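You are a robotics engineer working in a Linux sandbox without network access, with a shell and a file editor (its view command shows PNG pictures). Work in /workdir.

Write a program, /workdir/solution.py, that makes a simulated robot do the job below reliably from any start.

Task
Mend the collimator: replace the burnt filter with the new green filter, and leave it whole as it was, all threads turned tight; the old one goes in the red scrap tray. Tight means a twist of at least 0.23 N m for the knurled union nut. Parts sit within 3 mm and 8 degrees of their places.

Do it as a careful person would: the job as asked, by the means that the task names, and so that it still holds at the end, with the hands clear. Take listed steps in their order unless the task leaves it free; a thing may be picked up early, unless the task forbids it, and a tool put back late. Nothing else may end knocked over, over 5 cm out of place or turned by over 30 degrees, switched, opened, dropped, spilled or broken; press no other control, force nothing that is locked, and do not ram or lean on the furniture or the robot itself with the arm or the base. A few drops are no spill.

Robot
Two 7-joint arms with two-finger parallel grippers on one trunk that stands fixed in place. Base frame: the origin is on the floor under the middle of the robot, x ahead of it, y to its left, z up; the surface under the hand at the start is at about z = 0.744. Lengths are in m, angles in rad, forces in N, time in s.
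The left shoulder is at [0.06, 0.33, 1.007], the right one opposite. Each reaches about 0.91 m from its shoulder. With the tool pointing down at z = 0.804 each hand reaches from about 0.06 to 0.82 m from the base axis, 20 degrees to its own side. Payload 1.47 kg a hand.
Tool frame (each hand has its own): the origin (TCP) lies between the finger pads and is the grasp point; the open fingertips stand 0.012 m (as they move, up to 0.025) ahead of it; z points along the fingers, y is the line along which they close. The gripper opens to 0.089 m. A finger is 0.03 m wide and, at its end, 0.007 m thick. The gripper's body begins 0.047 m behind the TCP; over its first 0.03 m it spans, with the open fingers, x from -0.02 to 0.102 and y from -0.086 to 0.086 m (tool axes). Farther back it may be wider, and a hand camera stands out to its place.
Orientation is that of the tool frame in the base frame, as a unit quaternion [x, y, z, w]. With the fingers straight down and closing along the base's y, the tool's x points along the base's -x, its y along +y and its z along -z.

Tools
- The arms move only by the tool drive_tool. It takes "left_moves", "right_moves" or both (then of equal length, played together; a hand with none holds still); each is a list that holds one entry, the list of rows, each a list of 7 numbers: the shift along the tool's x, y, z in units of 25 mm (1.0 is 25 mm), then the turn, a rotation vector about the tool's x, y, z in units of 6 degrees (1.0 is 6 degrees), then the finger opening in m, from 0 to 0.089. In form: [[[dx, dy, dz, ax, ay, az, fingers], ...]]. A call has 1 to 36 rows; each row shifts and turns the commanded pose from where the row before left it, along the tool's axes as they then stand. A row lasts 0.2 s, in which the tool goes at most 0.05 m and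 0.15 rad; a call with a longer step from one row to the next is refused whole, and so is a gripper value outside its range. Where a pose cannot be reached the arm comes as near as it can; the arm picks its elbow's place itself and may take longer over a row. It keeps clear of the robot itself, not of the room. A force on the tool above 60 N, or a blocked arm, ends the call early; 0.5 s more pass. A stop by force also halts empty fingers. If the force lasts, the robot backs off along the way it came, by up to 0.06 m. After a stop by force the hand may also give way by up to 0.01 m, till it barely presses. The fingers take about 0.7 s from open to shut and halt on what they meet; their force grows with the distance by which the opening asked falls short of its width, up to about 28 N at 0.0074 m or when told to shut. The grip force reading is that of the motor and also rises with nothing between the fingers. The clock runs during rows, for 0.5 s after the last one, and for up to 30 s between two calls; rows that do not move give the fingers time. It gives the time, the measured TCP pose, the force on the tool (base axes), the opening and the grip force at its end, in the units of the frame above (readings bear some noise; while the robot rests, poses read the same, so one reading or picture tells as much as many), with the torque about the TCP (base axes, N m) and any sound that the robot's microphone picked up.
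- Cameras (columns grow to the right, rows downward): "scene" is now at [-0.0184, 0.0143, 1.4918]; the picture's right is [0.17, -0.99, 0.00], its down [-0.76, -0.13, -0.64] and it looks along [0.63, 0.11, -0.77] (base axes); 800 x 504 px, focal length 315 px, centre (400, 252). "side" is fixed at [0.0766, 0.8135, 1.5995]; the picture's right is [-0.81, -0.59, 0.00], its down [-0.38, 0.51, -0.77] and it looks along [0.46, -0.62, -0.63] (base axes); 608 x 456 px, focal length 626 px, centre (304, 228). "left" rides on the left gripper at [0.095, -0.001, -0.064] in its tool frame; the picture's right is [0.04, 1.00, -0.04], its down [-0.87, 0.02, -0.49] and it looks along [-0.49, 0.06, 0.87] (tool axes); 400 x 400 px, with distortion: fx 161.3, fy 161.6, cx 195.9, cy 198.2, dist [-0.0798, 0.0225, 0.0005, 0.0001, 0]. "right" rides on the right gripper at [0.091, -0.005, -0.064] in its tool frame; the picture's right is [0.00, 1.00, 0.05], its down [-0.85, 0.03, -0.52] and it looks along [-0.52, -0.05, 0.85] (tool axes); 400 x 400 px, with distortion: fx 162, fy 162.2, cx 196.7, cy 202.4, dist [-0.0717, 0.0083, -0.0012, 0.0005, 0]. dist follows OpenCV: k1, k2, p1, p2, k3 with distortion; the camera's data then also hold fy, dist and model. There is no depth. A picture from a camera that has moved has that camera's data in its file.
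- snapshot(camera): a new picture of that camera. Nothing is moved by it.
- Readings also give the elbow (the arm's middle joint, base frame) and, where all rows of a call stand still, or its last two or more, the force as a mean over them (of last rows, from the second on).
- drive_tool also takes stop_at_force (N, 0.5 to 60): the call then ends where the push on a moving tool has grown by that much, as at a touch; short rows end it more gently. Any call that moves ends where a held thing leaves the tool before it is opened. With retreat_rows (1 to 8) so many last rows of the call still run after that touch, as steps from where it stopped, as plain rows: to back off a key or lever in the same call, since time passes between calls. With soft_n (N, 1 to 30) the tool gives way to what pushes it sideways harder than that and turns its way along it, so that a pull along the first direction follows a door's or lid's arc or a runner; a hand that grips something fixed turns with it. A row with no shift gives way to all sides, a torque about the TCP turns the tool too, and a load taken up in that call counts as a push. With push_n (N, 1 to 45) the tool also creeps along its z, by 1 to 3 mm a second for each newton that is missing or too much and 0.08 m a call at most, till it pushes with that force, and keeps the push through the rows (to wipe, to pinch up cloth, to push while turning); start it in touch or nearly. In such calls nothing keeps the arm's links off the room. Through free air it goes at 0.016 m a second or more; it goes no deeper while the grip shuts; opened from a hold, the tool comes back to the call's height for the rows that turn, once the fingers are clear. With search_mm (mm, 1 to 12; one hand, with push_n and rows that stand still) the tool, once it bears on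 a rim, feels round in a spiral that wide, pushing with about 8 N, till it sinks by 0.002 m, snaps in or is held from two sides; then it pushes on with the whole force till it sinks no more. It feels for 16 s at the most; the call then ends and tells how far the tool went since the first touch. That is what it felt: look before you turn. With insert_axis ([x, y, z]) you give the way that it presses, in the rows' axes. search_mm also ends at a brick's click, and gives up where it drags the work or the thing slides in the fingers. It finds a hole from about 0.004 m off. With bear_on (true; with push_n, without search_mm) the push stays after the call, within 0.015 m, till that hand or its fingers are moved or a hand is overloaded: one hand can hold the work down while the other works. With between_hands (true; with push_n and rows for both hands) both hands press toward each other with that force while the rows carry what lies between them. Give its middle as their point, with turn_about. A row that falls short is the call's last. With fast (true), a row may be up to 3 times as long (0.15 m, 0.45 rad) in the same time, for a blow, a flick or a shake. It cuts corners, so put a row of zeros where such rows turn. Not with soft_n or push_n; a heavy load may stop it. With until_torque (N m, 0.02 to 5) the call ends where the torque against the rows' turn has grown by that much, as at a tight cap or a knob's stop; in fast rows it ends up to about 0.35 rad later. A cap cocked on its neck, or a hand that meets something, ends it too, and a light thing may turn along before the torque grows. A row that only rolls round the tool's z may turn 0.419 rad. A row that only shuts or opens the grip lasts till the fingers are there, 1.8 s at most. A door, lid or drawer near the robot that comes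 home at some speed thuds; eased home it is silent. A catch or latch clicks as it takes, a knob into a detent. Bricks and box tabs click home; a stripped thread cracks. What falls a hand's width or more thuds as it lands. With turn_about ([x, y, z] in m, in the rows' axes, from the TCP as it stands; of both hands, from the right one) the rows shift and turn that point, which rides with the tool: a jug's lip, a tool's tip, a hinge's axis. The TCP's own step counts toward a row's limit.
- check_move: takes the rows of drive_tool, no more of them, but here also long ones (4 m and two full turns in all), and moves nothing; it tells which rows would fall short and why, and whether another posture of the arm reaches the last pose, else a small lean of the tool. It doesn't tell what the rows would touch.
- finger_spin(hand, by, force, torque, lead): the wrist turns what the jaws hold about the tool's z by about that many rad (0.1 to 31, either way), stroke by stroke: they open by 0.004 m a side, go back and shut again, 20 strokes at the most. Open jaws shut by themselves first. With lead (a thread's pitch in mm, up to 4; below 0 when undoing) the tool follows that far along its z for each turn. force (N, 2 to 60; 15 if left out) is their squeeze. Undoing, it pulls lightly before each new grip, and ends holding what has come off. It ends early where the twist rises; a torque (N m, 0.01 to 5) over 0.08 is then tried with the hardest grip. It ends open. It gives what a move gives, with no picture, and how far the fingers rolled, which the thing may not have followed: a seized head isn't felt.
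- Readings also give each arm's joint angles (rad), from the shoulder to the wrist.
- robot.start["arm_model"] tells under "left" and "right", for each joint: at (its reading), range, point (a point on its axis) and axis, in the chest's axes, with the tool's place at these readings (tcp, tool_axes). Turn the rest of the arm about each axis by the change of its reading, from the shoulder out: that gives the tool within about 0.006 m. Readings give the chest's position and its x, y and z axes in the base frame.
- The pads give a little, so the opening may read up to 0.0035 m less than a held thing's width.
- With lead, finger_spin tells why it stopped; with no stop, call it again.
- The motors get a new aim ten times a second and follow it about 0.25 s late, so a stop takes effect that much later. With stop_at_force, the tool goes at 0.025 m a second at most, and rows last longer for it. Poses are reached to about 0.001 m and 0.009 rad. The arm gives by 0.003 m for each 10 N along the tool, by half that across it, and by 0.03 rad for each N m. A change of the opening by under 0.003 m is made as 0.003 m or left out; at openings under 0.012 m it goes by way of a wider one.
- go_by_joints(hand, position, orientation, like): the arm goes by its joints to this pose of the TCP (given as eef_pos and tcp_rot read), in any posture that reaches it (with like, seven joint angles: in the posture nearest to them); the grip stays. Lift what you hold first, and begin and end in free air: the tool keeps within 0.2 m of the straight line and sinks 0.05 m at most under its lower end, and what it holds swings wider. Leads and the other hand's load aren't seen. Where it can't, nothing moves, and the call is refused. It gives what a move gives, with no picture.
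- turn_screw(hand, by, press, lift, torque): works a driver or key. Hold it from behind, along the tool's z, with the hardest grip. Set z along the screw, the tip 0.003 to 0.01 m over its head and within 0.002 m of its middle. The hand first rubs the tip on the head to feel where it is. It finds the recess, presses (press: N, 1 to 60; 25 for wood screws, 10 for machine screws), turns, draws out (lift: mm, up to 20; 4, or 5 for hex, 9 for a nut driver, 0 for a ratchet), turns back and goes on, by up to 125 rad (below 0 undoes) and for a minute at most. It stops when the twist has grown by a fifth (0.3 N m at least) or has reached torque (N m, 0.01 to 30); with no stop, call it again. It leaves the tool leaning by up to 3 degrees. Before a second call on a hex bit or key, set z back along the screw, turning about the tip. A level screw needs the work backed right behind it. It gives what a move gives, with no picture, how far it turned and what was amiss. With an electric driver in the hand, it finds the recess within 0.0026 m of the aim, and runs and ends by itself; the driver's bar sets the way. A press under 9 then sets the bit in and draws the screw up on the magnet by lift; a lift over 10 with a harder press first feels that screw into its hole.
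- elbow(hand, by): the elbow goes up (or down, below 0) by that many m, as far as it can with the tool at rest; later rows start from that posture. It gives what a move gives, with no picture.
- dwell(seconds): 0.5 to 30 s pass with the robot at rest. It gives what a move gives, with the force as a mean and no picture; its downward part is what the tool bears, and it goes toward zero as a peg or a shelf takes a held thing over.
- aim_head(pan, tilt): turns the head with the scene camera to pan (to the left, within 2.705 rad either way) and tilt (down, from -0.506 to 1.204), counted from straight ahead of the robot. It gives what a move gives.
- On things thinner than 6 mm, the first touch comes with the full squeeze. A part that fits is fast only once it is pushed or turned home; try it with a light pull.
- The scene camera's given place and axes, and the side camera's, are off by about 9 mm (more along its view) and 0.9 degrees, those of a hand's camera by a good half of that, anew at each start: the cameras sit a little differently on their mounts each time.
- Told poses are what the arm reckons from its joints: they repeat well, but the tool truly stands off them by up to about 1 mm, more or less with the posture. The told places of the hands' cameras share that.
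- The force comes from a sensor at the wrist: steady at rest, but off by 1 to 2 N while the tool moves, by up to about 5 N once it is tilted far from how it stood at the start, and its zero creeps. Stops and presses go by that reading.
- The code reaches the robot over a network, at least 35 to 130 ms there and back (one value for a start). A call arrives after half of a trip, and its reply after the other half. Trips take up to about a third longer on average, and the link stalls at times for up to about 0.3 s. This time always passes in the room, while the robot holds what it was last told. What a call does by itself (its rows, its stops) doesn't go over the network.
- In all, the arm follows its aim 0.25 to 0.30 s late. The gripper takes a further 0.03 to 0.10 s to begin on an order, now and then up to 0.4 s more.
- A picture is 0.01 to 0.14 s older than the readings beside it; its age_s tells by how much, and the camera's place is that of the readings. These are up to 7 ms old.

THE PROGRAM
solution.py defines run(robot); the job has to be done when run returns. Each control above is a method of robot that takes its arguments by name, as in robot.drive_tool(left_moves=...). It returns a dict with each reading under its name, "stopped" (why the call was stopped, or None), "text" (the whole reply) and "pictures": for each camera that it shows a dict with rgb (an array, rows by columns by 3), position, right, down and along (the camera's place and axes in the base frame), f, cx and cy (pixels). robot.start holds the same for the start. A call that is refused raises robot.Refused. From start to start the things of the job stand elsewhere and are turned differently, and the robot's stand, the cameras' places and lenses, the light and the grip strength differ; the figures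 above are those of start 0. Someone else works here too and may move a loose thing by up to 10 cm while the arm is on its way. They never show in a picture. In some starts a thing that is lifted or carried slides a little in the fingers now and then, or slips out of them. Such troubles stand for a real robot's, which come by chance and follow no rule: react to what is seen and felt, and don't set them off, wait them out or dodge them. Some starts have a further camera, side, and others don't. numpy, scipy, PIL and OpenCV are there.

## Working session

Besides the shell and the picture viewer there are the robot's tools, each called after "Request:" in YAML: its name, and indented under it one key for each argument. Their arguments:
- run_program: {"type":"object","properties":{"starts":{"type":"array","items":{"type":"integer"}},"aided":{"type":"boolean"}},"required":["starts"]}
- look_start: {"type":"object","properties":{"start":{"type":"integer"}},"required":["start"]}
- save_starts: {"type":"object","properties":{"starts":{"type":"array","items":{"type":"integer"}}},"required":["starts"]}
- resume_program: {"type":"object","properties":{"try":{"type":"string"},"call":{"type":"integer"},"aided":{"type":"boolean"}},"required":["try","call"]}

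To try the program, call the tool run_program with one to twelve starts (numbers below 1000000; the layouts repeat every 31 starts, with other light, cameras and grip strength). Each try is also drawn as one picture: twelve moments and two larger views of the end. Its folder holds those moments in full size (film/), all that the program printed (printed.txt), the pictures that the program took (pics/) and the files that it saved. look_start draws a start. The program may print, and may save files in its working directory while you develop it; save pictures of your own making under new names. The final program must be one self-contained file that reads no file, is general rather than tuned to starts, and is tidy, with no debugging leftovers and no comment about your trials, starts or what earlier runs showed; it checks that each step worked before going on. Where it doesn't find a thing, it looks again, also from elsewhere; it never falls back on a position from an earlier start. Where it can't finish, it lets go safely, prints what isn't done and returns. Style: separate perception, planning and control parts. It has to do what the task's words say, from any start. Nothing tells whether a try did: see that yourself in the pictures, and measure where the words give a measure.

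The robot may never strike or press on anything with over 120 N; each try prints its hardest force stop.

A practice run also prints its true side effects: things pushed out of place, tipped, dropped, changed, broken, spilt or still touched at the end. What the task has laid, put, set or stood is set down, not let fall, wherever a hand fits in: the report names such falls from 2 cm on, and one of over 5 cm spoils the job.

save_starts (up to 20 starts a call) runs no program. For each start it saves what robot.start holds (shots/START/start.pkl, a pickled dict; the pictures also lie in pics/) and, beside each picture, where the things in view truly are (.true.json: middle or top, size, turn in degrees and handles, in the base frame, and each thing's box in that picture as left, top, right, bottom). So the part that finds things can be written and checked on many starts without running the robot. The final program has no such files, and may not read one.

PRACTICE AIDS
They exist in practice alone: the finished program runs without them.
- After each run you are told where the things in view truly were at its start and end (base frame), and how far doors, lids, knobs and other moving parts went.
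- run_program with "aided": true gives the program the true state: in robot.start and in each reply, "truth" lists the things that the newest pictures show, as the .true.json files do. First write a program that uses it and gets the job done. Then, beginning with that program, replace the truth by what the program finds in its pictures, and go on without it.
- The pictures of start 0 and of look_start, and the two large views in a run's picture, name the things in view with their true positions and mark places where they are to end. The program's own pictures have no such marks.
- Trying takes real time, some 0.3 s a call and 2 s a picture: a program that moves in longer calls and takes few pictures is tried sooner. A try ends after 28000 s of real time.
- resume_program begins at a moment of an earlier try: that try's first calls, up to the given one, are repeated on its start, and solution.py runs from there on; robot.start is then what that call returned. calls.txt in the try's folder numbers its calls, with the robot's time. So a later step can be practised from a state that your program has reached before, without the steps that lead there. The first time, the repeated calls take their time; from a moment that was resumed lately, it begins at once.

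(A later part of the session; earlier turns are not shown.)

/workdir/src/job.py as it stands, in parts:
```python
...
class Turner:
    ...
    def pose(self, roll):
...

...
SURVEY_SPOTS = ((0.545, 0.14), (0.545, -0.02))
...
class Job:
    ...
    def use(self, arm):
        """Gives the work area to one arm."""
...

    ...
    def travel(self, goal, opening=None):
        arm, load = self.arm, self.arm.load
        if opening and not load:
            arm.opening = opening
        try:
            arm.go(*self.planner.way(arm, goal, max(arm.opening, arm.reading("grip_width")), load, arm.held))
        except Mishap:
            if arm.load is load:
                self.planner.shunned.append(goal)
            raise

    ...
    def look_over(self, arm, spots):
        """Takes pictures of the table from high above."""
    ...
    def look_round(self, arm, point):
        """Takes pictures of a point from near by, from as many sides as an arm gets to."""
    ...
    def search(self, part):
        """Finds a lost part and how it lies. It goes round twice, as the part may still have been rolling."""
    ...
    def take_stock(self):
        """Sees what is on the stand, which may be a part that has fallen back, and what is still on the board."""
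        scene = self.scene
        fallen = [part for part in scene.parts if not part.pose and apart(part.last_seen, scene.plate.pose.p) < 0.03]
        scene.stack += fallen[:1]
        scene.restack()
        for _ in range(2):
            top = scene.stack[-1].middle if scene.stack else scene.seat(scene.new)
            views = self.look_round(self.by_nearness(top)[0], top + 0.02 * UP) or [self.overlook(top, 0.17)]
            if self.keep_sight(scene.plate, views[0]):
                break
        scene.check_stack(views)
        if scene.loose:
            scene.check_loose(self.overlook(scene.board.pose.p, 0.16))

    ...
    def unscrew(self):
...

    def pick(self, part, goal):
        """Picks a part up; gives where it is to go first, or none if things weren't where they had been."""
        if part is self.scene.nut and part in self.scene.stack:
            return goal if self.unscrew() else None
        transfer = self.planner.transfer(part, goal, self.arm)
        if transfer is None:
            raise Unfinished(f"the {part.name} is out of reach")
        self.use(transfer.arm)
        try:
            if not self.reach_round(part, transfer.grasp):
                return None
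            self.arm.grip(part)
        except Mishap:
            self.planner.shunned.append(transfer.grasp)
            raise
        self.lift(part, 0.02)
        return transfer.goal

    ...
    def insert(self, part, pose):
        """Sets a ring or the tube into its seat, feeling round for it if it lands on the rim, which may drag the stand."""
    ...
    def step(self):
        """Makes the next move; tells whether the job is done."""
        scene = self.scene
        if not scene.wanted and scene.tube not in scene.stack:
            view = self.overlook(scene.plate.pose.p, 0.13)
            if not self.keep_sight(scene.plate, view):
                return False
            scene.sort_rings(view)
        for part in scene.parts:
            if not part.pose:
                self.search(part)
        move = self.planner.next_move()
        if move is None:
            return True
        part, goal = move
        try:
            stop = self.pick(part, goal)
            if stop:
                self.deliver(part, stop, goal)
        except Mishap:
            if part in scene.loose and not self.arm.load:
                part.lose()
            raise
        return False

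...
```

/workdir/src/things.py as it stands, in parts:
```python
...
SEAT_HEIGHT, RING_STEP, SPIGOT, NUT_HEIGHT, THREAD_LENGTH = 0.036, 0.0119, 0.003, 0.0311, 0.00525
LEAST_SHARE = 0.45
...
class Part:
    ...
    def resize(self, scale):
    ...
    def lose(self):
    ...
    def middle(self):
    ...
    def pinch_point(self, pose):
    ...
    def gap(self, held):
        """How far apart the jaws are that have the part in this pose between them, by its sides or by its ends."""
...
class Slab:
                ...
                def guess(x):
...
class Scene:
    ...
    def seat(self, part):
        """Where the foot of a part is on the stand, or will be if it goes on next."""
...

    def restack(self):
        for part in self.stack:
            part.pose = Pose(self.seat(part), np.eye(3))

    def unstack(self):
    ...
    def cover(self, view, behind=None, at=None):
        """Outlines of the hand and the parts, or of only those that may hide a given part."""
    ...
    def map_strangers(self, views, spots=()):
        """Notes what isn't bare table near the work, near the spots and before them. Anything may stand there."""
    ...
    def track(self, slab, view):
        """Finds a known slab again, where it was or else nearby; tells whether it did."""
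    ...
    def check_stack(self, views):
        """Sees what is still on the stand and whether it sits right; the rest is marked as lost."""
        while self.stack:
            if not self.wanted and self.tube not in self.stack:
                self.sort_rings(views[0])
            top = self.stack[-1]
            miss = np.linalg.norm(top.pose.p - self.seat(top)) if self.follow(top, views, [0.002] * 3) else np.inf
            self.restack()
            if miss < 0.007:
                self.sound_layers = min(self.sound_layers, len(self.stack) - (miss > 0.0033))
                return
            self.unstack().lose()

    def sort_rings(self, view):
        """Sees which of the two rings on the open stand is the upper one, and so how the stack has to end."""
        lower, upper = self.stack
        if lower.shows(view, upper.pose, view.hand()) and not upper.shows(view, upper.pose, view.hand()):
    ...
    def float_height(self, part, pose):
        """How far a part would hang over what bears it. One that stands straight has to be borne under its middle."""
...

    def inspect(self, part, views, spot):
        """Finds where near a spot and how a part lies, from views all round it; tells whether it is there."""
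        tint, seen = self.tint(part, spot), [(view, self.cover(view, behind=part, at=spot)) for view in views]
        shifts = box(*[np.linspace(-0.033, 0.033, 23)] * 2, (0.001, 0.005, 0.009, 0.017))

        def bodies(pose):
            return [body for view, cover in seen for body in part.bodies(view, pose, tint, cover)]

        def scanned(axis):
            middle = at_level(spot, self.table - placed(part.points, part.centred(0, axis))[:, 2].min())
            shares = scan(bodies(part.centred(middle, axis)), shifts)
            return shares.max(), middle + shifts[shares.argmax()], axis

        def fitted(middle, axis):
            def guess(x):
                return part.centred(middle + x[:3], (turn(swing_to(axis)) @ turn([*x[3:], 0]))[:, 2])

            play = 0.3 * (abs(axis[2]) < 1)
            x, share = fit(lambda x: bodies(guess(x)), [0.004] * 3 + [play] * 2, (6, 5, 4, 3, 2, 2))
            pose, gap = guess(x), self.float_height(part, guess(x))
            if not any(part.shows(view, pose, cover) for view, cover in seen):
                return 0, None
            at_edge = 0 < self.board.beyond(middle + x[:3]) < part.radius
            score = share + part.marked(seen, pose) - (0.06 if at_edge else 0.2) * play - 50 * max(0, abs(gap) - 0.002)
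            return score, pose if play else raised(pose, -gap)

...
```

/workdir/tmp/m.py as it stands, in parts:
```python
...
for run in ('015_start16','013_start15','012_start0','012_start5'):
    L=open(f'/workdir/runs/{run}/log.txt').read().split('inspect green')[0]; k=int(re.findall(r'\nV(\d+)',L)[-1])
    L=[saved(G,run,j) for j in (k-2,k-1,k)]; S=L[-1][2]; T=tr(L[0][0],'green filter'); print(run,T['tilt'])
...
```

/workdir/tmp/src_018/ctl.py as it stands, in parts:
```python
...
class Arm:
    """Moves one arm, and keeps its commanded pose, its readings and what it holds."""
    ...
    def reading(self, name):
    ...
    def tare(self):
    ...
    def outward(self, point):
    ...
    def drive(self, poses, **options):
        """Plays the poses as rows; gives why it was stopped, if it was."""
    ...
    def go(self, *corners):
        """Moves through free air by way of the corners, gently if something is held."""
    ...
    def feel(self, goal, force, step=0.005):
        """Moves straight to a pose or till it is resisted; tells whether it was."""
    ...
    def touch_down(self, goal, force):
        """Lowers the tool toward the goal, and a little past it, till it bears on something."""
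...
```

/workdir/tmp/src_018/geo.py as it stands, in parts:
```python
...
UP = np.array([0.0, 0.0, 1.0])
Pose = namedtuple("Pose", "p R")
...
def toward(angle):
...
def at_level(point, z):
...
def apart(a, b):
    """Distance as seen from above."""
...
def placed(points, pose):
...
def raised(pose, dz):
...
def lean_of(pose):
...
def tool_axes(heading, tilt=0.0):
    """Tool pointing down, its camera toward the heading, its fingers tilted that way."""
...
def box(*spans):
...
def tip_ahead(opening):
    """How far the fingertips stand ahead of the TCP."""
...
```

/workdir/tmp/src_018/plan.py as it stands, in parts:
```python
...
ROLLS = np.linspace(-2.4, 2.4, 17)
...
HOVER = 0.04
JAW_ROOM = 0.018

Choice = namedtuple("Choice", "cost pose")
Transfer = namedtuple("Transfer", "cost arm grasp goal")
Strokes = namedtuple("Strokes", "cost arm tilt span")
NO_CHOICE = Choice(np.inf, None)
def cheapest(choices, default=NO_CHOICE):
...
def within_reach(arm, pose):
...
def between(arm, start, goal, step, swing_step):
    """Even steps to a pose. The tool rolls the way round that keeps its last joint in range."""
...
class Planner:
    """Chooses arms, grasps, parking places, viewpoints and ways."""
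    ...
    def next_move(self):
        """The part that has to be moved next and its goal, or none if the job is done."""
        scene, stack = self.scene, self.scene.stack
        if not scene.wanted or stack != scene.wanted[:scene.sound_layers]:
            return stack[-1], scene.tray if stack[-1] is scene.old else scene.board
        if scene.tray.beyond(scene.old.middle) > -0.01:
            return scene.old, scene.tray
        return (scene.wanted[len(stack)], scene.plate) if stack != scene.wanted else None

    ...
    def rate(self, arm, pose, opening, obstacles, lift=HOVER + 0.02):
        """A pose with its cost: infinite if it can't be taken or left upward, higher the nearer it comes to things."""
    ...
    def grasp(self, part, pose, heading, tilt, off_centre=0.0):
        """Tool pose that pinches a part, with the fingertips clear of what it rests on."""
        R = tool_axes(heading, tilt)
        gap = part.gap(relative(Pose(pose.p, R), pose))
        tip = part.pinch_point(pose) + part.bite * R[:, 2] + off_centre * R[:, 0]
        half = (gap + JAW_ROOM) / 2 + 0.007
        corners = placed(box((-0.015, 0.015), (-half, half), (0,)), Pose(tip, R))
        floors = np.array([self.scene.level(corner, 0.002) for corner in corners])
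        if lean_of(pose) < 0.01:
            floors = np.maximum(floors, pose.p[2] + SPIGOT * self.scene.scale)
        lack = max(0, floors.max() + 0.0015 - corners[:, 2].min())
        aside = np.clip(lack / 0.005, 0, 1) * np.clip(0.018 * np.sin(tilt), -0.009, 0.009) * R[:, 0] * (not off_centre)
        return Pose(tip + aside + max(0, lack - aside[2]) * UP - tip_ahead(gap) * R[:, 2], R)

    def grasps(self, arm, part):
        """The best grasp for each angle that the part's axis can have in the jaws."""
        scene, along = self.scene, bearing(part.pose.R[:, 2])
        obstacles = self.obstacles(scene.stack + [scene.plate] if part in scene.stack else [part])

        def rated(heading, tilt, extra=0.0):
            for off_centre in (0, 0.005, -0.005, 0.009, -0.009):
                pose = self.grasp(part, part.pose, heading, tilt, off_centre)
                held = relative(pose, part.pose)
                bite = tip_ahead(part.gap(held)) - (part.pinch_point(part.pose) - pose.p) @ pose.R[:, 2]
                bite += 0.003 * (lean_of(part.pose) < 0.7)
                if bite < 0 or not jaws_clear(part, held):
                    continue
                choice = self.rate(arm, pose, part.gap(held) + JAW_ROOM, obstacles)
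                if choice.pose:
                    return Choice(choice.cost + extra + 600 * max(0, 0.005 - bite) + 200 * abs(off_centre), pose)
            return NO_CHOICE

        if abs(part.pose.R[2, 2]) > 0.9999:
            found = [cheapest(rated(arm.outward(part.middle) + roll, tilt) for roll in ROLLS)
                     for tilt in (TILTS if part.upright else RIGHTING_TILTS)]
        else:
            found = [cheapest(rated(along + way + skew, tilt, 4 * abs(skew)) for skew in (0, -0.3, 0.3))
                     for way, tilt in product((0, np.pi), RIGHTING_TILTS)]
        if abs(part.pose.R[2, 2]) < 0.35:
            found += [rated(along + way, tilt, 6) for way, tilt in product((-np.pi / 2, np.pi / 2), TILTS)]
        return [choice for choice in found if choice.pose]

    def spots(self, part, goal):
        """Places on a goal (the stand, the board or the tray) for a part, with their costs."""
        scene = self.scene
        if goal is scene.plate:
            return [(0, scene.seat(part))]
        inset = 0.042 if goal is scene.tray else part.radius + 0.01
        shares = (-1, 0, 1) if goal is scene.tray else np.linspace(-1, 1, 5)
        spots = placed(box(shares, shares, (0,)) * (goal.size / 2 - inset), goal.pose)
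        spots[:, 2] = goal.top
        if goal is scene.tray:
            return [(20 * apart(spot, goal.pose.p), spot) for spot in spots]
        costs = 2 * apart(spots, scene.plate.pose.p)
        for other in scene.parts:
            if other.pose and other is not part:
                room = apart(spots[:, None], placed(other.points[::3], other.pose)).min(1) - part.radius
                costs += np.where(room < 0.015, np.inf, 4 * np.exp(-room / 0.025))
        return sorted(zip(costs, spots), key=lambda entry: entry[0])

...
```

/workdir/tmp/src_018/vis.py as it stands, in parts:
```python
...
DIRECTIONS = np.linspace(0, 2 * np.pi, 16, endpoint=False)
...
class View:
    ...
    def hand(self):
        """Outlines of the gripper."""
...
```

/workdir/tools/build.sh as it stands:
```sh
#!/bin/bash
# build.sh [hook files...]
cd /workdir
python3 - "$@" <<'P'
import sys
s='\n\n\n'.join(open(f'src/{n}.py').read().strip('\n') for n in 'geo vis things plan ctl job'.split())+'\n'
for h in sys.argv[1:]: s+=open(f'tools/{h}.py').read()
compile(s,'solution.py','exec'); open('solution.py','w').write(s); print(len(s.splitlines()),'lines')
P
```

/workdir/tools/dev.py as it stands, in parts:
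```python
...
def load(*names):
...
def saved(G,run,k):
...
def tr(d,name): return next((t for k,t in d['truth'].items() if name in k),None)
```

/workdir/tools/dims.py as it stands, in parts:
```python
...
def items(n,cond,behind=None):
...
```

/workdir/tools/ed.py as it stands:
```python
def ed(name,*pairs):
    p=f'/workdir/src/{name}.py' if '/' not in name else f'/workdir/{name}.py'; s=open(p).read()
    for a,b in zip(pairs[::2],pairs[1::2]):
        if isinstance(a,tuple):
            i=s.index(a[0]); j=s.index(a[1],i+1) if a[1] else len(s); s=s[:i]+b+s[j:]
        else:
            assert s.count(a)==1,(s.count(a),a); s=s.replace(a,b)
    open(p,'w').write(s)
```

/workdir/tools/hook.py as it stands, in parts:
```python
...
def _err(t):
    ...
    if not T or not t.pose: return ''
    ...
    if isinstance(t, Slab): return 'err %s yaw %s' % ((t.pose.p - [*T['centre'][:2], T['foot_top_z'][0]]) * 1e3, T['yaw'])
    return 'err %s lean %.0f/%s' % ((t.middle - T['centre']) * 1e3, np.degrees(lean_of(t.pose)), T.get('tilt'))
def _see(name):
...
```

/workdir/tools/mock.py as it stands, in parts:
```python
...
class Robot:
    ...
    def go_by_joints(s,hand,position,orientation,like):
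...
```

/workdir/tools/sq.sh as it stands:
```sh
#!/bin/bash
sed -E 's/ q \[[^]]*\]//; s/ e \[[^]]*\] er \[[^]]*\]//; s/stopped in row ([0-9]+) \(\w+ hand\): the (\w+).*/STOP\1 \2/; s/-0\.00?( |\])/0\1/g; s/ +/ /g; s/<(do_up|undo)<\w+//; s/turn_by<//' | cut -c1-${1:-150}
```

```bash
cd /workdir; export OMP_NUM_THREADS=1; grep -n -A16 "^> pick collimator tube / service stand" runs/021_start118/log.txt | head -14 | tools/sq.sh 170; grep "jaws<grip" runs/021_start118/log.txt | tail -34 | sed -E 's/.*(roll [^ ]+ tilt [^ ]+).* (w [0-9.]+).*/\1 \2/' | paste -sd'|' | cut -c1-900; echo; grep -n -A12 "STAGED drop green" runs/021_start120/log.txt | head -3| tools/sq.sh;  grep -B6 "^! pick.*fingers met" runs/021_start120/log.txt | head -16 | tools/sq.sh 170; grep -B1 "^! pick.*fingers met" runs/021_start120/log.txt | grep ^D | sed -E 's/.* p (\[[^]]*\]).*(roll [^ ]+ tilt [^ ]+).* (w [0-9.]+).*/\1 \2 \3/' | paste -sd'|'; grep -A14 "STAGED drop pinh" runs/021_start113/log.txt | tools/sq.sh 130
```

```text
294:> pick collimator tube / service stand
295-D212 t348 l go<travel<reach_round n14 p [618.9 145.2 817.8] roll 0.81 tilt 1.05 F [-0.2 -0.9 -0.6] Tz 0.13 w 31.6 
296-V51 call213 sight<reach_round
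297- S follow collimator tube True share 0.90 moved [-0.6 0. 0. ] err [-0.8 -1.2 -0.1] lean 102/101
298-D214 t349 l go<reach_round n2 p [617.9 145.1 809.6] roll 0.83 tilt 1.05 F [-0.3 -0.9 -0.4] Tz 0.12 w 31.6 
299-D215 t351 l feel<reach_round n7 p [619.2 143.9 778.2] roll 0.86 tilt 1.05 F [-0.2 -1. -0.6] Tz 0.14 w 31.6 
300-D216 t351 l reach_round n1 p [617.9 144.9 778.3] roll 0.86 tilt 1.05 F [-0.3 -1. -0.6] Tz 0.12 w 31.6 
301-D217 t353 l jaws<grip n1 p [618. 144.8 778.3] roll 0.86 tilt 1.05 F [-0.2 -0.9 -0.6] Tz 0.13 w 0.0 
302-D218 t354 l grip n2 p [618. 144.8 778.3] roll 0.86 tilt 1.05 F [-0.3 -0.8 -0.5] Tz 0.12 w 0.0 
303-! pick: Mishap('the jaws missed the collimator tube')
304-> back_off 
305-D219 t355 l jaws<release<back_off n1 p [618. 144.8 778.3] roll 0.86 tilt 1.05 F [-0.2 -0.9 -0.6] Tz 0.11 w 18.0 
306-D220 t358 l feel<back_off n13 p [617.3 145.7 840.8] roll 0.78 tilt 1.05 F [-0.2 -0.9 -0.9] Tz 0.12 w 18.0 
307-> take_stock 
roll -2.55 tilt -0.00 w 27.6|roll 0.86 tilt 1.05 w 0.0|roll 2.61 tilt 0.50 w 11.5|roll 2.43 tilt 1.05 w 0.0|roll -0.81 tilt 0.51 w 39.7|roll 2.52 tilt 1.05 w 0.0|roll -1.69 tilt 0.50 w 28.5|roll 2.21 tilt 1.05 w 0.0|roll 2.20 tilt 1.05 w 0.0|roll 2.20 tilt 1.05 w 0.0|roll 2.21 tilt 1.05 w 0.0|roll -1.79 tilt 1.04 w 0.0|roll 2.21 tilt 1.05 w 0.0|roll -2.10 tilt 1.06 w 0.0|roll 2.21 tilt 1.05 w 0.0|roll -1.03 tilt 1.05 w 0.0|roll 2.21 tilt 1.05 w 0.0|roll -1.52 tilt 1.05 w 0.0|roll 2.20 tilt 1.05 w 0.0|roll -1.90 tilt 1.05 w 0.0|roll 2.21 tilt 1.05 w 0.0|roll -2.93 tilt 1.05 w 0.0|roll 2.20 tilt 1.05 w 0.0|roll -2.93 tilt 1.06 w 0.0|roll 2.21 tilt 1.05 w 0.0|roll 2.20 tilt 1.05 w 0.0|roll -2.94 tilt 1.05 w 0.0|roll -2.35 tilt 1.06 w 0.0|roll -2.11 tilt 1.05 w 0.0|roll 2.21 tilt 1.05 w 0.0|roll -0.82 tilt 1.05 w 0.0|roll -2.37 tilt 1.05 w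 0.0|roll 2.21 tilt 1.05 w 0.0|roll -1.33 tilt 1.05 w

253:STAGED drop green filter [664.4 164. 841.5]
254-D200 t336 l jaws<release<travel<bring_over n1 p [645.3 169.2 854.7] roll 0.21 tilt 1.05 F [-0.4 0.4 0.1] Tz -0.06 w 32.5 heard: thud
255-! deliver: Mishap('staged green filter')
D221 t375 l go<travel<reach_round n11 p [784.8 99.1 802.1] roll 2.36 tilt -0.30 F [ 0.1 -0.1 1.2] Tz -0.02 w 44.9 
V48 call222 sight<reach_round
 S follow green filter True share 1.00 moved [ 0.6 -0.4 0. ] err [ 0.7 -0.7 -0.4] lean 89/90
 S follow pinhole disc True share 0.55 moved [ 0.5 -0.2 0. ] err [-0.3 0. 0.1] lean 104/113
D223 t376 l go<reach_round n2 p [784.8 99. 794.2] roll 2.37 tilt -0.30 F [ 0.1 -0.1 0.4] Tz -0.02 w 44.9 
D224 t378 l feel<reach_round n7 p [784.9 97.2 771. ] roll 2.36 tilt -0.30 F [-2.1 0.1 0.5] Tz -0.05 w 45.2 STOP7 force
! pick: Mishap('the fingers met something on the way to the green filter')
--
> pick green filter / service stand
D242 t410 l go<travel<reach_round n7 p [783.8 96.1 801.3] roll -0.24 tilt 0.60 F [0.1 0.2 0.5] Tz -0.04 w 44.9 
V57 call243 sight<reach_round
 S follow green filter True share 0.78 moved [-0.8 0.3 0. ] err [-0.4 0.1 -1. ] lean 87/90
D244 t412 l go<reach_round n2 p [783. 96.1 793.6] roll -0.24 tilt 0.60 F [0.3 0.3 0.4] Tz -0.05 w 44.9 
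D245 t413 l feel<reach_round n7 p [783.5 95.7 777.1] roll -0.24 tilt 0.60 F [-0.6 -0.5 0.9] Tz -0.05 w 44.9 STOP7 force
! pick: Mishap('the fingers met something on the way to the green filter')
--
[784.9  97.2 771. ] roll 2.36 tilt -0.30 w 45.2|[783.5  95.7 777.1] roll -0.24 tilt 0.60 w 44.9|[782.9  96.5 776.3] roll -0.55 tilt 0.60 w 44.9|[788.2  99.3 787.1] roll -1.20 tilt 0.45 w 44.4|[785.1  99.1 765.7] roll 2.17 tilt -0.30 w 45.2|[781.9  96.6 771.5] roll -1.02 tilt 0.61 w 44.9|[788.2  99.8 785.1] roll -1.36 tilt 0.45 w 44.9|[782.7  95.9 771.2] roll -1.05 tilt 0.60 w 44.9|[782.5 101.5 772.9] roll 2.12 tilt -0.31 w 44.9|[788.   99.1 781.7] roll -1.36 tilt 0.45 w 44.9|[782.6  96.2 768.1] roll -1.09 tilt 0.60 w 44.9|[784.8  98.1 777.5] roll 2.15 tilt -0.30 w 44.9|[787.5  99.3 780.6] roll -1.37 tilt 0.45 w 44.9|[781.8  97.3 767.1] roll -1.11 tilt 0.60 w 44.9|[788.4  99.5 779.5] roll -1.40 tilt 0.45 w 44.9
STAGED drop pinhole disc [ 608.2 -126.3 844.1]
D176 t299 r jaws<release<travel<bring_over n1 p [ 609.5 -127.3 866.6] roll -0.21 tilt -0.05 F [ 0. -0.4 -0.1] Tz 0.00 w 33.5 
! deliver: Mishap('staged pinhole disc')
> back_off 
D177 t300 r jaws<release<back_off n1 p [ 609.4 -127.3 866.6] roll -0.21 tilt -0.05 F [ 0. -0.4 0. ] Tz 0.01 w 51.5 
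D178 t302 r feel<back_off n3 p [ 609.6 -126.5 876.4] roll -0.21 tilt -0.05 F [-0.3 -0.1 -0.2] Tz 0.01 w 52.1 
> take_stock 
D179 t303 r go<travel<look_round<take_stock n5 p [ 596.2 -141.1 910.2] roll -0.36 tilt 0.30 F [-0.2 0.5 0.4] Tz -0.02 w 70.1 
V38 call180 look_round<take_stock
D181 t306 r go<travel<look_round<take_stock n9 p [ 606.7 -138. 910. ] roll -2.00 tilt 0.00 F [0.1 0.1 0.3] Tz 0.02 w 69.8 
V39 call182 look_round<take_stock
D183 t309 r go<travel<look_round<take_stock n14 p [ 607.3 -138.3 910.1] roll 1.33 tilt 0.00 F [0.1 0. 0.3] Tz 0.00 w 70.1 
V40 call184 look_round<take_stock
 S track service stand True share 0.99 moved [ 1.2 -0.3 0. ] err [0.3 0.1 0.3] yaw -75.0
 S follow pinhole disc True share 0.97 moved [ 0. 11.4 4.2] err [0.3 0.5 2.4] lean 0/0
```

```bash
cd /workdir; export OMP_NUM_THREADS=1; python3 tools/show.py 021_start118:51:tube:200 021_start118:51:tube:80 021_start120:48:green:200 021_start120:57:green:200 021_start113:38:disc:60 021_start113:39:disc:60 021_start113:40:disc:60 021_start118:52:tube:100; ls runs/021_start120/film | head -20; python3 tools/why.py 021_start118 51 tube
```

```text
00_0s.png
01_40s.png
02_91s.png
03_132s.png
04_185s.png
05_290s.png
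06_411s.png
07_634s.png
08_746s.png
09_883s.png
10_1091s.png
11_1215s.png
[0.63 0.15 0.74] axis [-0.77 -0.6  -0.21] board [0.57 0.25 0.73] [('burnt', array([ 0.6, -0.1])), ('union', array([0.51, 0.28]))]
right 25: 1.05(13.8)>-0.60(5.6) l8
left 24: 1.05(13.8)>-0.60(5.3) l8 | 29: 0.00(11.1)>0.00(17.9) l90
```

View /workdir/tmp/a.png

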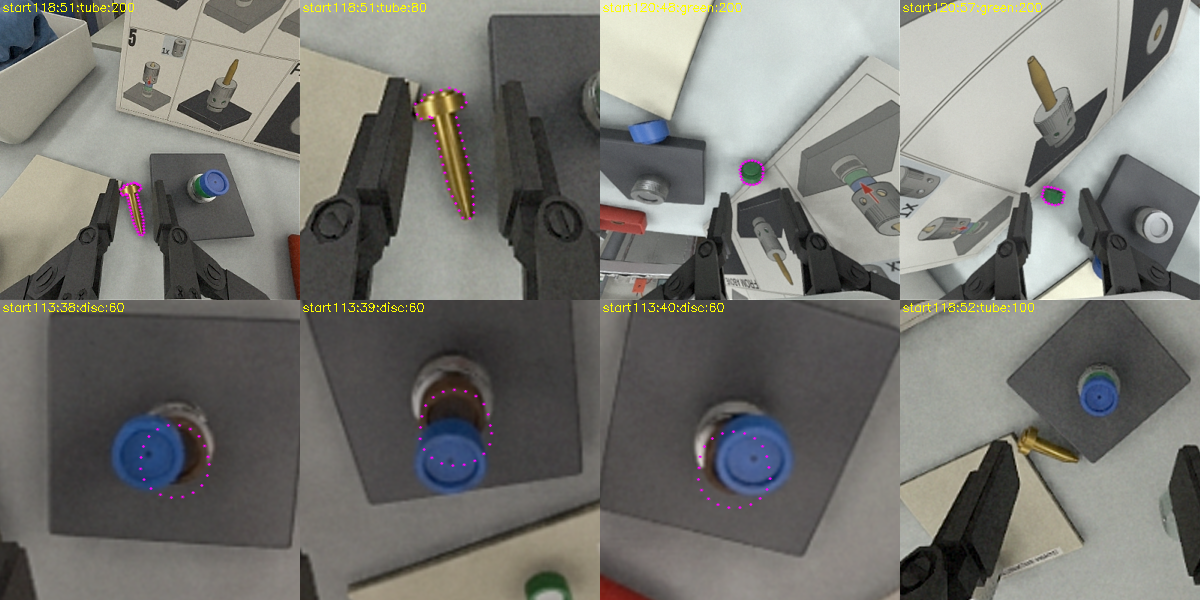

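```bash
cd /workdir; cp -r src tmp/src_021; cat tools/dev.py; PYTHONPATH=tools python3 - <<'E'
from ed import ed
ed('things',
'''    def restack(self):''', '''    def aloft(self, part):
        """Whether a part is up on the stand's boss, in its seat or perched on what is there."""
        return bool(part.pose) and apart(part.middle, self.plate.pose.p) < 0.025 and part.middle[2] > self.table + 0.035

    def restack(self):''',
'''        """Sees what is still on the stand and whether it sits right; the rest is marked as lost."""''',
'''        """Sees what is still on the stand and whether it sits right, or is only perched; the rest is marked as lost."""''',
'''            self.unstack().lose()

''', '''            self.unstack().lose()
            if self.inspect(top, views, self.seat(top), perched=True):
                return

''',
'''    def inspect(self, part, views, spot):
        """Finds where near a spot and how a part lies, from views all round it; tells whether it is there."""
        tint, seen = self.tint(part, spot), [(view, self.cover(view, behind=part, at=spot)) for view in views]
        shifts = box(*[np.linspace(-0.033, 0.033, 23)] * 2, (0.001, 0.005, 0.009, 0.017))
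''', '''    def inspect(self, part, views, spot, perched=False):
        """Finds how a part lies near a spot, or is perched over it, from views all round; tells whether it is there."""
        seen = [(view, view.hand() if perched else self.cover(view, behind=part, at=spot)) for view in views]
        rises = spot[2] - self.table + np.linspace(0, part.height, 10) if perched else (0.001, 0.005, 0.009, 0.017)
        tint, shifts = self.tint(part, spot), box(*[np.linspace(-0.033, 0.033, 23)] * 2, rises)
''',
'''            pose, gap = guess(x), self.float_height(part, guess(x))''', '''            pose, gap = guess(x), 0 if perched else self.float_height(part, guess(x))''')
ed('plan',
'''JAW_ROOM = 0.018
''', '''JAW_ROOM = 0.018
DRAG_LENGTH, DRAG_COST = 0.03, 6.0
''',
'''Strokes = namedtuple(''', '''Drag = namedtuple("Drag", "cost arm touch shift")
Strokes = namedtuple(''',
'''        if not scene.wanted or stack != scene.wanted[:scene.sound_layers]:
            return stack[-1], scene.tray if stack[-1] is scene.old else scene.board
''', '''        perched = list(filter(scene.aloft, scene.loose))
        if perched or not scene.wanted or stack != scene.wanted[:scene.sound_layers]:
            top = (stack + perched)[-1]
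            return top, scene.tray if top is scene.old else scene.board
''',
'''        if lean_of(pose) < 0.01:
            floors = np.maximum(floors, pose.p[2] + SPIGOT * self.scene.scale)''',
'''        if lean_of(pose) < 0.01 or self.scene.aloft(part):
            floors = np.maximum(floors, placed(part.points, pose)[:, 2].min() + SPIGOT * self.scene.scale)''',
'''self.obstacles(scene.stack + [scene.plate] if part in scene.stack else [part])''', '''self.obstacles([part] + (scene.stack + [scene.plate] if scene.aloft(part) else []))''',
'''                bite = tip_ahead(part.gap(held)) - (part.pinch_point(part.pose) - pose.p) @ pose.R[:, 2]
                bite += 0.003 * (lean_of(part.pose) < 0.7)
''', '''                beside, _, ahead = (part.pinch_point(part.pose) - pose.p) @ pose.R
                bite = min(tip_ahead(part.gap(held)) - ahead + 0.003 * (lean_of(part.pose) < 0.7), 0.03 - 2 * abs(beside))
''',
'''    def spots(self, part, goal):''', '''    def dragging(self, part):
        """How to draw a part toward free room with the shut fingertips on its top, if it is too hemmed in to be grasped."""
        scene, obstacles, points = self.scene, self.obstacles([part]), placed(part.points, part.pose)
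        grasping = cheapest(choice for arm in self.arms for choice in self.grasps(arm, part)).cost
        if grasping < DRAG_COST or scene.aloft(part):
            return None

        def room(shift):
            moved = [Pose(part.pose.p + share * shift, part.pose.R) for share in (0.25, 0.5, 0.75, 1)]
            return sum(apart(np.vstack(obstacles)[:, None], placed(part.points[::6], pose)).min(initial=0.025)
                       + 3 * min(0, scene.float_height(part, pose)) - 0.1 * pose.p[0] for pose in moved)

        shift = max((DRAG_LENGTH * toward(angle) for angle in DIRECTIONS), key=room)
        top, options = points[points[:, 2] > points[:, 2].max() - 0.002].mean(0), []
        for arm, roll, tilt in product(self.arms, ROLLS, (0, -0.3, 0.3, -0.6, 0.6)):
            R = tool_axes(arm.outward(top) + roll, tilt)
            touch = Pose(top - R @ [-0.015 * np.sign(tilt), 0, tip_ahead(0)], R)
            cost = sum(self.rate(arm, Pose(touch.p + step, R), 0, obstacles).cost for step in (0, shift))
            options.append(Drag(DRAG_COST + cost / 2 + 2 * abs(tilt) + 30 * abs(shift @ R[:, 1]), arm, touch, shift))
        return cheapest(options) if cheapest(options).cost < grasping else None

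    def spots(self, part, goal):''')
ed('job',
'''        if opening and not load:''', '''        if opening is not None and not load:''',
'''scene.plate.pose.p) < 0.03]''', '''scene.plate.pose.p) < 0.07]''',
'''    def pick(self, part, goal):
        """Picks a part up; gives where it is to go first, or none if things weren't where they had been."""
        if part is self.scene.nut and part in self.scene.stack:
            return goal if self.unscrew() else None
''', '''    def draw_out(self, part, drag):
        """Draws a part along under the shut fingertips; it has to be looked at afresh then."""
        self.use(drag.arm)
        arm = self.arm
        self.travel(raised(drag.touch, HOVER), 0.0)
        arm.touch_down(drag.touch, 3)
        if abs(arm.pose.p[2] - drag.touch.p[2]) < 0.006:
            path = between(arm, arm.aim, Pose(arm.aim.p + drag.shift, arm.aim.R), 0.002, 0.1)
            arm.drive([arm.aim] * 3 + path, push_n=6, insert_axis=(-arm.aim.R[2]).tolist())
        arm.feel(raised(arm.aim, HOVER), 15)
        self.planner.shunned.append(drag.touch)
        part.lose()

    def pick(self, part, goal):
        """Picks a part up; gives where it is to go first, or none if it has to be looked at again."""
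        if part is self.scene.nut and part in self.scene.stack:
            return goal if self.unscrew() else None
        drag = self.planner.dragging(part)
        if drag:
            return self.draw_out(part, drag)
''',
'''        if not scene.wanted and scene.tube not in scene.stack:
            view''', '''        if not scene.wanted and not scene.aloft(scene.tube):
            view''')
E
tools/build.sh hook
```

```text
import pickle,glob,sys,numpy as np,cv2
np.set_printoptions(precision=2,suppress=True,linewidth=200)
def load(*names):
    g={}
    exec(compile(''.join(open(f'/workdir/src/{n}.py').read()+'\n\n' for n in names),'sol','exec'),g); return g
def sheet(ims,cols,out='a'):
    h=max(i.shape[0] for i in ims);w=max(i.shape[1] for i in ims)
    M=np.zeros((h*((len(ims)+cols-1)//cols),w*cols,3),np.uint8)
    for k,i in enumerate(ims): M[k//cols*h:k//cols*h+i.shape[0],k%cols*w:k%cols*w+i.shape[1]]=i if i.ndim==3 else i[...,None]
    cv2.imwrite(f'/workdir/tmp/{out}.png',M[...,::-1])
def zoom(rgb,c,half,k,pts=(),label='',gamma=1):
    hx,hy=half if hasattr(half,'__len__') else (half,half)
    A=np.array([[k,0,-(c[0]-hx)*k],[0,k,-(c[1]-hy)*k]],float)
    if gamma!=1: rgb=(255*(rgb/255.)**gamma).astype(np.uint8)
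    im=cv2.warpAffine(rgb,A,(int(2*hx*k),int(2*hy*k)),flags=cv2.INTER_CUBIC)
    for P,col in pts:
        for p in np.reshape(P,(-1,2)):
            if np.isfinite(p).all(): cv2.circle(im,tuple(np.round((A[:,:2]@p+A[:,2])*16).astype(int)),12,col,-1,cv2.LINE_AA,4)
    cv2.putText(im,label,(2,11),0,0.4,(255,255,0))
    return im
def saved(G,run,k):
    d=pickle.load(open(f'/workdir/runs/{run}/v{k:03d}.pkl' if isinstance(k,int) else k,'rb')); d['rgb']=cv2.imdecode(d['rgb'],1); rgb=d['rgb']
    v=G['View'](d,G['Pose'](d['tcp'],d['R']),d['w'],d['mount']); S=G['Scene'](); st=d['state']; S.table,S.scale,S.strangers,S.nut_rise=st['table'],st['scale'],st['strangers'],st.get('rise',0)
    for t in S.parts+S.slabs:
        p,sz=st['things'][t.name]; t.pose=p and G['Pose'](*p)
        if sz is not None: t.size=sz
        else: t.resize(S.scale)
    S.stack=[p for n in st['stack'] for p in S.parts if p.name==n]; d['u8']=rgb
    return d,v,S
def tr(d,name): return next((t for k,t in d['truth'].items() if name in k),None)
1881 lines
```

```bash
cd /workdir; export OMP_NUM_THREADS=1 OPENBLAS_NUM_THREADS=1; cat > tools/t_drag.py <<'E'
import sys,re,time; sys.path.insert(0,'/workdir/tools')
from dev import *
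G=load('geo','vis','things','plan','ctl'); globals().update({k:v for k,v in G.items() if k[0]!='_'})
class R: start=pickle.load(open('/workdir/shots/0/start.pkl','rb'))
n=0
for run in sorted(sum([glob.glob('/workdir/runs/'+g) for g in sys.argv[1:]],[])):
    try: L=open(run+'/log.txt').read().split('\n')
    except: continue
    name=None; k=0
    for i,l in enumerate(L):
        if l.startswith('> pick'): name=l[7:].split(' /')[0]
        m=re.match(r'V(\d+) call\d+ sight<reach',l)
        if m and name:
            try: d,v,S=saved(G,run.split('/')[-1],int(m[1]))
            except Exception as e: continue
            part=[p for p in S.parts if p.name==name][0]; name=None
            if part in S.stack or not part.pose or k>2: continue
            arms=[Arm(R,s) for s in ('right','left')]; P=Planner(S,arms); n+=1
            c=cheapest(ch for a in arms for ch in P.grasps(a,part)).cost
            if c>3:
                k+=1; t=time.time(); D=P.dragging(part); bad=any(x.startswith('! pick') for x in L[i:i+12])
                print(run[-12:],m[1],part.name[-6:],'lean %.0f'%np.degrees(lean_of(part.pose)),'cost %.1f'%c,'FAILED' if bad else 'ok',D and ('%.1f'%D.cost,D.arm.side,np.round(D.shift[:2]*1e3),'tilt %.1f'%np.arcsin(D.touch.R[2,0])),'%.1fs'%(time.time()-t))
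print(n)
E
python3 tools/t_drag.py '01[3-8]*' > tmp/d1.txt & python3 tools/t_drag.py '019*' '021*'; wait; cat tmp/d1.txt
```

```text
021_start112 42 filter lean 88 cost 9.9 ok ('7.0', 'left', array([28., 11.]), 'tilt -0.3') 0.6s
021_start114 49 filter lean 0 cost 7.5 ok None 0.2s
021_start118 51 r tube lean 102 cost 11.1 FAILED ('6.3', 'left', array([-30.,   0.]), 'tilt 0.0') 0.4s
021_start118 60 r tube lean 100 cost 11.2 FAILED ('6.3', 'left', array([-30.,   0.]), 'tilt 0.0') 0.4s
021_start118 69 r tube lean 100 cost 11.7 FAILED ('6.3', 'left', array([-11.,  28.]), 'tilt 0.0') 0.4s
021_start120 48 filter lean 89 cost 4.7 FAILED None 0.2s
021_start120 57 filter lean 87 cost 4.6 FAILED None 0.2s
021_start120 66 filter lean 87 cost 5.0 FAILED None 0.2s
115
/015_start16 58 filter lean 0 cost 9.1 ok ('7.8', 'left', array([-28., -11.]), 'tilt -0.3') 0.4s
/015_start26 52 e disc lean 93 cost 8.9 ok ('6.1', 'left', array([11., 28.]), 'tilt 0.0') 0.4s
/015_start27 59 filter lean 0 cost 7.3 FAILED None 0.4s
/015_start27 68 filter lean 0 cost 7.6 ok None 0.4s
/015_start28 65 on nut lean 180 cost 16.9 ok ('12.9', 'left', array([-11., -28.]), 'tilt -0.6') 0.6s
/017_start29 45 r tube lean 100 cost 5.8 FAILED None 0.1s
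/017_start29 54 r tube lean 101 cost 5.4 FAILED None 0.1s
/017_start29 63 r tube lean 102 cost 5.4 FAILED None 0.1s
232
```

```bash
cd /workdir; export OMP_NUM_THREADS=1 OPENBLAS_NUM_THREADS=1; cat > tools/t_perch.py <<'E'
import sys,re,time; sys.path.insert(0,'/workdir/tools')
from dev import *
G=load('geo','vis','things','plan','ctl'); globals().update({k:v for k,v in G.items() if k[0]!='_'})
for run in sorted(sum([glob.glob('/workdir/runs/'+g) for g in sys.argv[1:]],[])):
    try: T=open(run+'/log.txt').read()
    except: continue
    out=[]
    for blk in T.split('> take_stock')[1:4]:
        blk=blk.split('\n> ')[0]; ks=[int(k) for k in re.findall(r'V(\d+) call\d+ look_round<take',blk)][:3]
        if not ks: continue
        D=[saved(G,run.split('/')[-1],k) for k in ks]; d,_,S=D[-1]; lost=[p for p in S.parts if not p.pose or p in S.stack[-1:]]
        part=([p for p in S.parts if not p.pose]+S.stack[-1:]+[None])[0]
        if not part: continue
        S.track(S.plate,D[0][1])
        if part in S.stack: S.unstack()
        part.pose=None; t=time.time(); ok=S.inspect(part,[x[1] for x in D],S.seat(part),perched=True); tt=[tr(x[0],part.name) for x in D if tr(x[0],part.name)]
        out.append('%s %.2f'%(part.name[-4:],S.last_score)+(' true@%.0f'%(1e3*apart(np.array(tt[0]['centre']),S.plate.pose.p)) if tt else '')+(' err %s lean %.0f/%s'%(np.round((part.middle-tt[0]['centre'])*1e3) if tt else '??',np.degrees(lean_of(part.pose)),tt and tt[0].get('tilt')) if ok else ''))
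    if out: print(run[-12:].replace('start',''),' | '.join(out),flush=True)
print('%.1fs'%(time.time()-t))
E
python3 tools/t_perch.py '01[5-8]*' > tmp/d1.txt & python3 tools/t_perch.py '019*' '021*'; wait; cat tmp/d1.txt
```

```text
019_108 tube 0.00 true@173
021_112 lter 0.00 true@151 |  nut 0.38 true@198
021_113  nut 0.67 true@3 err [0. 1. 2.] lean 0/0 |  nut 0.67 true@2 err [0. 0. 1.] lean 0/0 | disc 0.98 true@11 err [0. 1. 3.] lean 0/0
021_114  nut 0.46 true@218 err [  87. -182.   56.] lean 114/0 | lter 0.00 true@82
021_115  nut 0.39 true@89 | disc 0.00 true@130
021_116  nut 0.68 true@1 err [-1.  1. -2.] lean 0/0 | lter 1.04 true@2 err [-2.  0. -1.] lean 0/0
021_117  nut 0.78 true@1 err [ 1. -0.  0.] lean 0/0 | tube 0.00 true@179
021_118  nut 0.78 true@0 err [ 0.  0. -1.] lean 0/0 | tube 0.13 true@89 | tube 0.16 true@91
021_119 tube 0.00 true@202 | lter 0.00 true@118
021_120 disc 0.13 true@73 | lter 0.00 true@113 | lter 0.00 true@113
021_121  nut 0.30 true@182 | lter 0.00 true@140
021_122 lter 0.00 true@190
021_123 tube 0.84 true@0 err [0. 0. 3.] lean 0/0 | lter 0.40 true@47
1.4s
s/015_1 tube 0.00 true@124 |  nut 0.44 true@177
/015_16  nut 0.80 true@1 err [1. 1. 1.] lean 0/0 | tube 0.92 true@1 err [-1. -0.  3.] lean 0/0
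/015_21  nut 0.76 true@1 err [-1.  0. -1.] lean 0/0 | tube 0.00 true@202
/015_22  nut 0.79 true@0 err [-1.  0. -1.] lean 0/0 |  nut 0.77 true@0 err [-1.  0. -1.] lean 0/0
/015_23 disc 0.00 |  nut 0.40 true@191 |  nut 0.44 true@138
/015_24  nut 0.49 true@245 err [  15. -252.   64.] lean 72/0
/015_25 disc 0.00 true@199 | lter 0.00 true@160
/015_26 disc 0.00 true@77 | lter 0.00 true@109 | disc 0.00 true@134
/015_27  nut 0.39 true@419 | lter 0.94 true@1 err [-0.  1.  4.] lean 180/0 | lter 0.00 true@213
/015_28 lter 1.02 true@38 err [0. 1. 1.] lean 0/0 |  nut 0.44 true@97
/015_29  nut 0.80 true@1 err [ 0.  0. -0.] lean 0/0 | tube 0.89 true@1 err [-0.  0.  2.] lean 0/0 |  nut 0.79 true@1 err [-0. -0.  0.] lean 0/0
/015_30  nut 0.80 true@0 err [-1.  0. -0.] lean 0/0 |  nut 0.80 true@1 err [-1.  0. -0.] lean 0/0 | tube 0.00 true@103
/017_19 disc 0.98 true@0 err [-0.  0.  1.] lean 0/0 | tube 0.00 true@180 | tube 0.00 true@180
/017_29 tube 0.00 true@171 | tube 0.00 true@173 | tube 0.00 true@172
/018_19 tube 0.00 true@239 | tube 0.00 true@224
/018_29 lter 1.05 true@1 err [-0.  0.  2.] lean 0/0
1.1s
```

```bash
cd /workdir; PYTHONPATH=tools python3 - <<'E'
from ed import ed
ed('plan','0.03, 6.0','0.03, 9.5')
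ed('things','''        if score > LEAST_SHARE:
            part.pose = pose
        return score > LEAST_SHARE''','''        found = score > LEAST_SHARE + 0.13 * perched
        if found:
            part.pose = pose
        return found''')
E
cat > tools/mkres.py <<'E'
"""mkres.py run view [shaken] : writes tools/state.py, a hook that starts from the saved state of that view; prints the call"""
import sys,re,base64,zlib; sys.path.insert(0,'/workdir/tools')
from dev import *
run,k=sys.argv[1],int(sys.argv[2]); T=open(f'/workdir/runs/{run}/log.txt').read()
ld=lambda k: pickle.load(open(f'/workdir/runs/{run}/v{k:03d}.pkl','rb'))
st=ld(k)['state']; m=re.findall(r'< survey scale \S+ \[array\(\[(.*?)\]\), array\(\[(.*?)\]\)',T)[-1]
mounts=[[float(x)/1e3 for x in s.split(',')] for s in m]
picks=re.findall(r'> pick (\w+ \w+)',T); known='pinhole disc' in picks
order=None
if known and 'collimator tube' not in st['stack'] or 'green filter' in st['stack']:
    order=['green filter','pinhole disc'] if 'burnt filter' not in picks or picks.index('pinhole disc')<picks.index('burnt filter') else ['pinhole disc','green filter']
things={n:(p and (p[0].tolist(),p[1].tolist()),None if s is None else s.tolist()) for n,(p,s) in st['things'].items()}
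open('/workdir/tools/state.py','w').write(f'''

def _survey(self):
    S = self.scene; S.table, S.scale, S.nut_rise = {float(st['table'])}, {float(st['scale'])}, {float(st['rise'])}; things = {things!r}; P = {{p.name: p for p in S.parts}}
    for a, m in zip(self.arms, {mounts!r}): a.mount = np.array(m); a.opening = float(a.reading('grip_width')).__round__(3) if a.reading('grip_width') < .088 else .089; a.tare()
    self.arm = self.arms[{int(ld(k)['side']=='left')}]
    for t in S.slabs + S.parts:
        p, sz = things[t.name]; t.pose = p and Pose(np.array(p[0]), np.array(p[1]))
        if sz is not None: t.size = np.array(sz)
        else: t.resize(S.scale); t.last_seen = S.plate.pose.p
    S.stack = [P[n] for n in {st['stack']!r}]; S.sound_layers = len(S.stack); order = {order!r}
    S.wanted = order and [P[n] for n in order] + [S.tube, S.nut]
    for s, j in (('left', [1.133, -0.403, -0.656, 2.197, -0.251, 1.278, -2.552]), ('right', [1.655, -0.532, -1.082, 2.039, -0.469, 1.393, -2.416])): _J[s] = j
    self.arm.go(within_reach(self.arm, Pose(at_level(self.arm.aim.p, 1.0), self.arm.aim.R)))
    views = {{a: self.look_over(a, SURVEY_SPOTS) for a in sorted(self.arms, key=lambda a: a is not self.arm)}}
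    S.map_strangers(sum(views.values(), [])); S.map_strangers(self.look_round(self.arm, S.plate.pose.p + .09 * UP))
    self.first_views = {{a: [(v, S.cover(v)) for v in views[a]] for a in self.arms}}
    {'self.take_stock()' if len(sys.argv)>3 else ''}
_J = {{}}
Job.survey = _survey
def _af2(self, pose):
    self.reply = self.robot.go_by_joints(hand=self.side, position=pose.p.tolist(), orientation=Rotation.from_matrix(pose.R).as_quat().tolist(), like=_J[self.side]); self.aim = self.pose; _S['n'] += 1
Arm.go_afresh = _af2
''')
print(re.search(rf'V{k} call\d+',T)[0],order,st['stack'])
E
python3 tools/mkres.py 021_start118 51; tools/build.sh hook state
```

```text
V51 call213 ['green filter', 'pinhole disc'] ['green filter', 'pinhole disc']
1905 lines
```

Request:
resume_program:
  try: "021_start118"
  call: 213
  aided: true

```text
start 118: the program ran to its end; ended at 633 s after 151 calls; force stops 0; side effects: none; picture: runs/022_start118/film.png
truly, at the start (base frame, m): collimator service stand middle [0.68, 0.077, 0.753], turned -67.0 degrees; green filter middle [0.588, 0.209, 0.748], turned -135.0 degrees; brass collimator tube middle [0.68, 0.077, 0.829], turned -67.0 degrees; knurled union nut middle [0.68, 0.077, 0.79], turned -67.0 degrees; red scrap tray top [0.617, -0.107, 0.737], turned 81.0 degrees; service board middle [0.566, 0.248, 0.736], turned -84.0 degrees; crystallising dish middle [0.507, 0.038, 0.747], turned -39.0 degrees; conical flask middle [0.462, 0.448, 0.805], turned -34.0 degrees; red scrap tray middle [0.617, -0.107, 0.747], turned -99.0 degrees; long-stemmed green ball middle [0.502, -0.33, 0.791], turned -138.0 degrees
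truly, at the end (base frame, m): collimator service stand middle [0.68, 0.077, 0.753], turned -67.0 degrees; green filter middle [0.68, 0.077, 0.779], turned 165.0 degrees; blue pinhole disc middle [0.68, 0.077, 0.792], turned -68.0 degrees; brass collimator tube middle [0.68, 0.078, 0.829], turned 40.0 degrees; knurled union nut middle [0.68, 0.077, 0.79], turned 171.0 degrees; burnt filter middle [0.605, -0.103, 0.745], turned 3.0 degrees; red scrap tray top [0.617, -0.107, 0.737], turned 81.0 degrees; conical flask middle [0.462, 0.448, 0.805], turned -34.0 degrees; long-stemmed green ball middle [0.502, -0.33, 0.791], turned -138.0 degrees; service board middle [0.566, 0.248, 0.736], turned -84.0 degrees
```

```bash
cd /workdir; tools/res.sh 022; grep "draw_out\|inspect" runs/022_start118/log.txt | tools/sq.sh 170; python3 tools/mkres.py 021_start120 48;  tools/build.sh hook state
```

```text
022_start118: tube>s ?tube [.80 101/100] tube>s ?tube [.90 101/100] tube>s ?tube [.99 0/0] tube>s nut>s 848
D18 t374 r go<rest<use<draw_out n7 p [ 543.8 112. 1080.9] roll -1.66 tilt 0.60 F [ 0.5 -0.7 0.2] Tz 0.02 w 70.1 
D20 t382 l go<travel<draw_out n21 p [645.4 164.3 823.7] roll 0.44 tilt 0 F [-0.1 -0.3 0.4] Tz 0.00 w 0.0 
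D21 t385 l feel<touch_down<draw_out n8 p [645.3 162.4 793.7] roll 0.45 tilt 0 F [ 0.1 -0.2 0.4] Tz 0.00 w 0.0 
D22 t388 l feel<touch_down<draw_out n18 p [645.4 162.5 785. ] roll 0.45 tilt 0 F [ 0.1 -0.4 1.1] Tz -0.01 w 0.0 STOP12 force
D23 t392 l draw_out n19 p [616.5 161.7 784. ] roll 0.47 tilt 0.00 F [0.9 0. 4.6] Tz 0.00 w 0.0 
D24 t395 l feel<draw_out n9 p [614.1 162.2 820.6] roll 0.45 tilt 0.00 F [ 0. -0.3 0.3] Tz 0.00 w 0.0 
 S inspect collimator tube True share 0.80 moved None err [ 0. -1.1 1.7] lean 101/100
 S inspect collimator tube True share 0.90 moved None err [-0.3 -0.5 0.4] lean 101/100
 S inspect collimator tube True share 0.99 moved None err [ 0.6 0. -0.1] lean 0/0
V48 call222 ['green filter', 'pinhole disc'] []
1905 lines
```

Request:
resume_program:
  try: "021_start120"
  call: 222
  aided: true

```text
start 120: the program ran to its end; ended at 941 s after 330 calls; force stops 0; side effects: none; picture: runs/023_start120/film.png
truly, at the start (base frame, m): collimator service stand middle [0.705, 0.019, 0.751], turned -65.0 degrees; green filter middle [0.647, 0.168, 0.747], turned 103.0 degrees; brass collimator tube middle [0.705, 0.019, 0.823], turned -65.0 degrees; knurled union nut middle [0.705, 0.019, 0.786], turned -65.0 degrees; red scrap tray top [0.664, -0.218, 0.735], turned 99.0 degrees; crystallising dish middle [0.455, -0.109, 0.747], turned -105.0 degrees; long-stemmed green ball middle [0.562, -0.06, 0.784], turned 20.0 degrees; bench cleaner spray middle [0.46, -0.404, 0.866], turned -16.0 degrees; lab beaker middle [0.433, 0.38, 0.779], turned 12.0 degrees; red scrap tray middle [0.664, -0.218, 0.745], turned -81.0 degrees; service board middle [0.607, 0.178, 0.735], turned -88.0 degrees
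truly, at the end (base frame, m): collimator service stand middle [0.706, 0.019, 0.751], turned -67.0 degrees; green filter middle [0.706, 0.019, 0.776], turned 47.0 degrees; blue pinhole disc middle [0.706, 0.019, 0.788], turned -91.0 degrees; brass collimator tube middle [0.706, 0.019, 0.823], turned -69.0 degrees; knurled union nut middle [0.706, 0.019, 0.786], turned -130.0 degrees; burnt filter middle [0.664, -0.218, 0.743], turned -101.0 degrees; red scrap tray top [0.664, -0.218, 0.735], turned 99.0 degrees; bench cleaner spray middle [0.46, -0.404, 0.866], turned -16.0 degrees; lab beaker middle [0.433, 0.38, 0.779], turned 12.0 degrees
Trying again: the fingers met something on the way to the green filter.
Trying again: the fingers met something on the way to the green filter.
Trying again: the fingers met something on the way to the green filter.
Trying again: the jaws missed the green filter.
Trying again: the jaws missed the pinhole disc.
```

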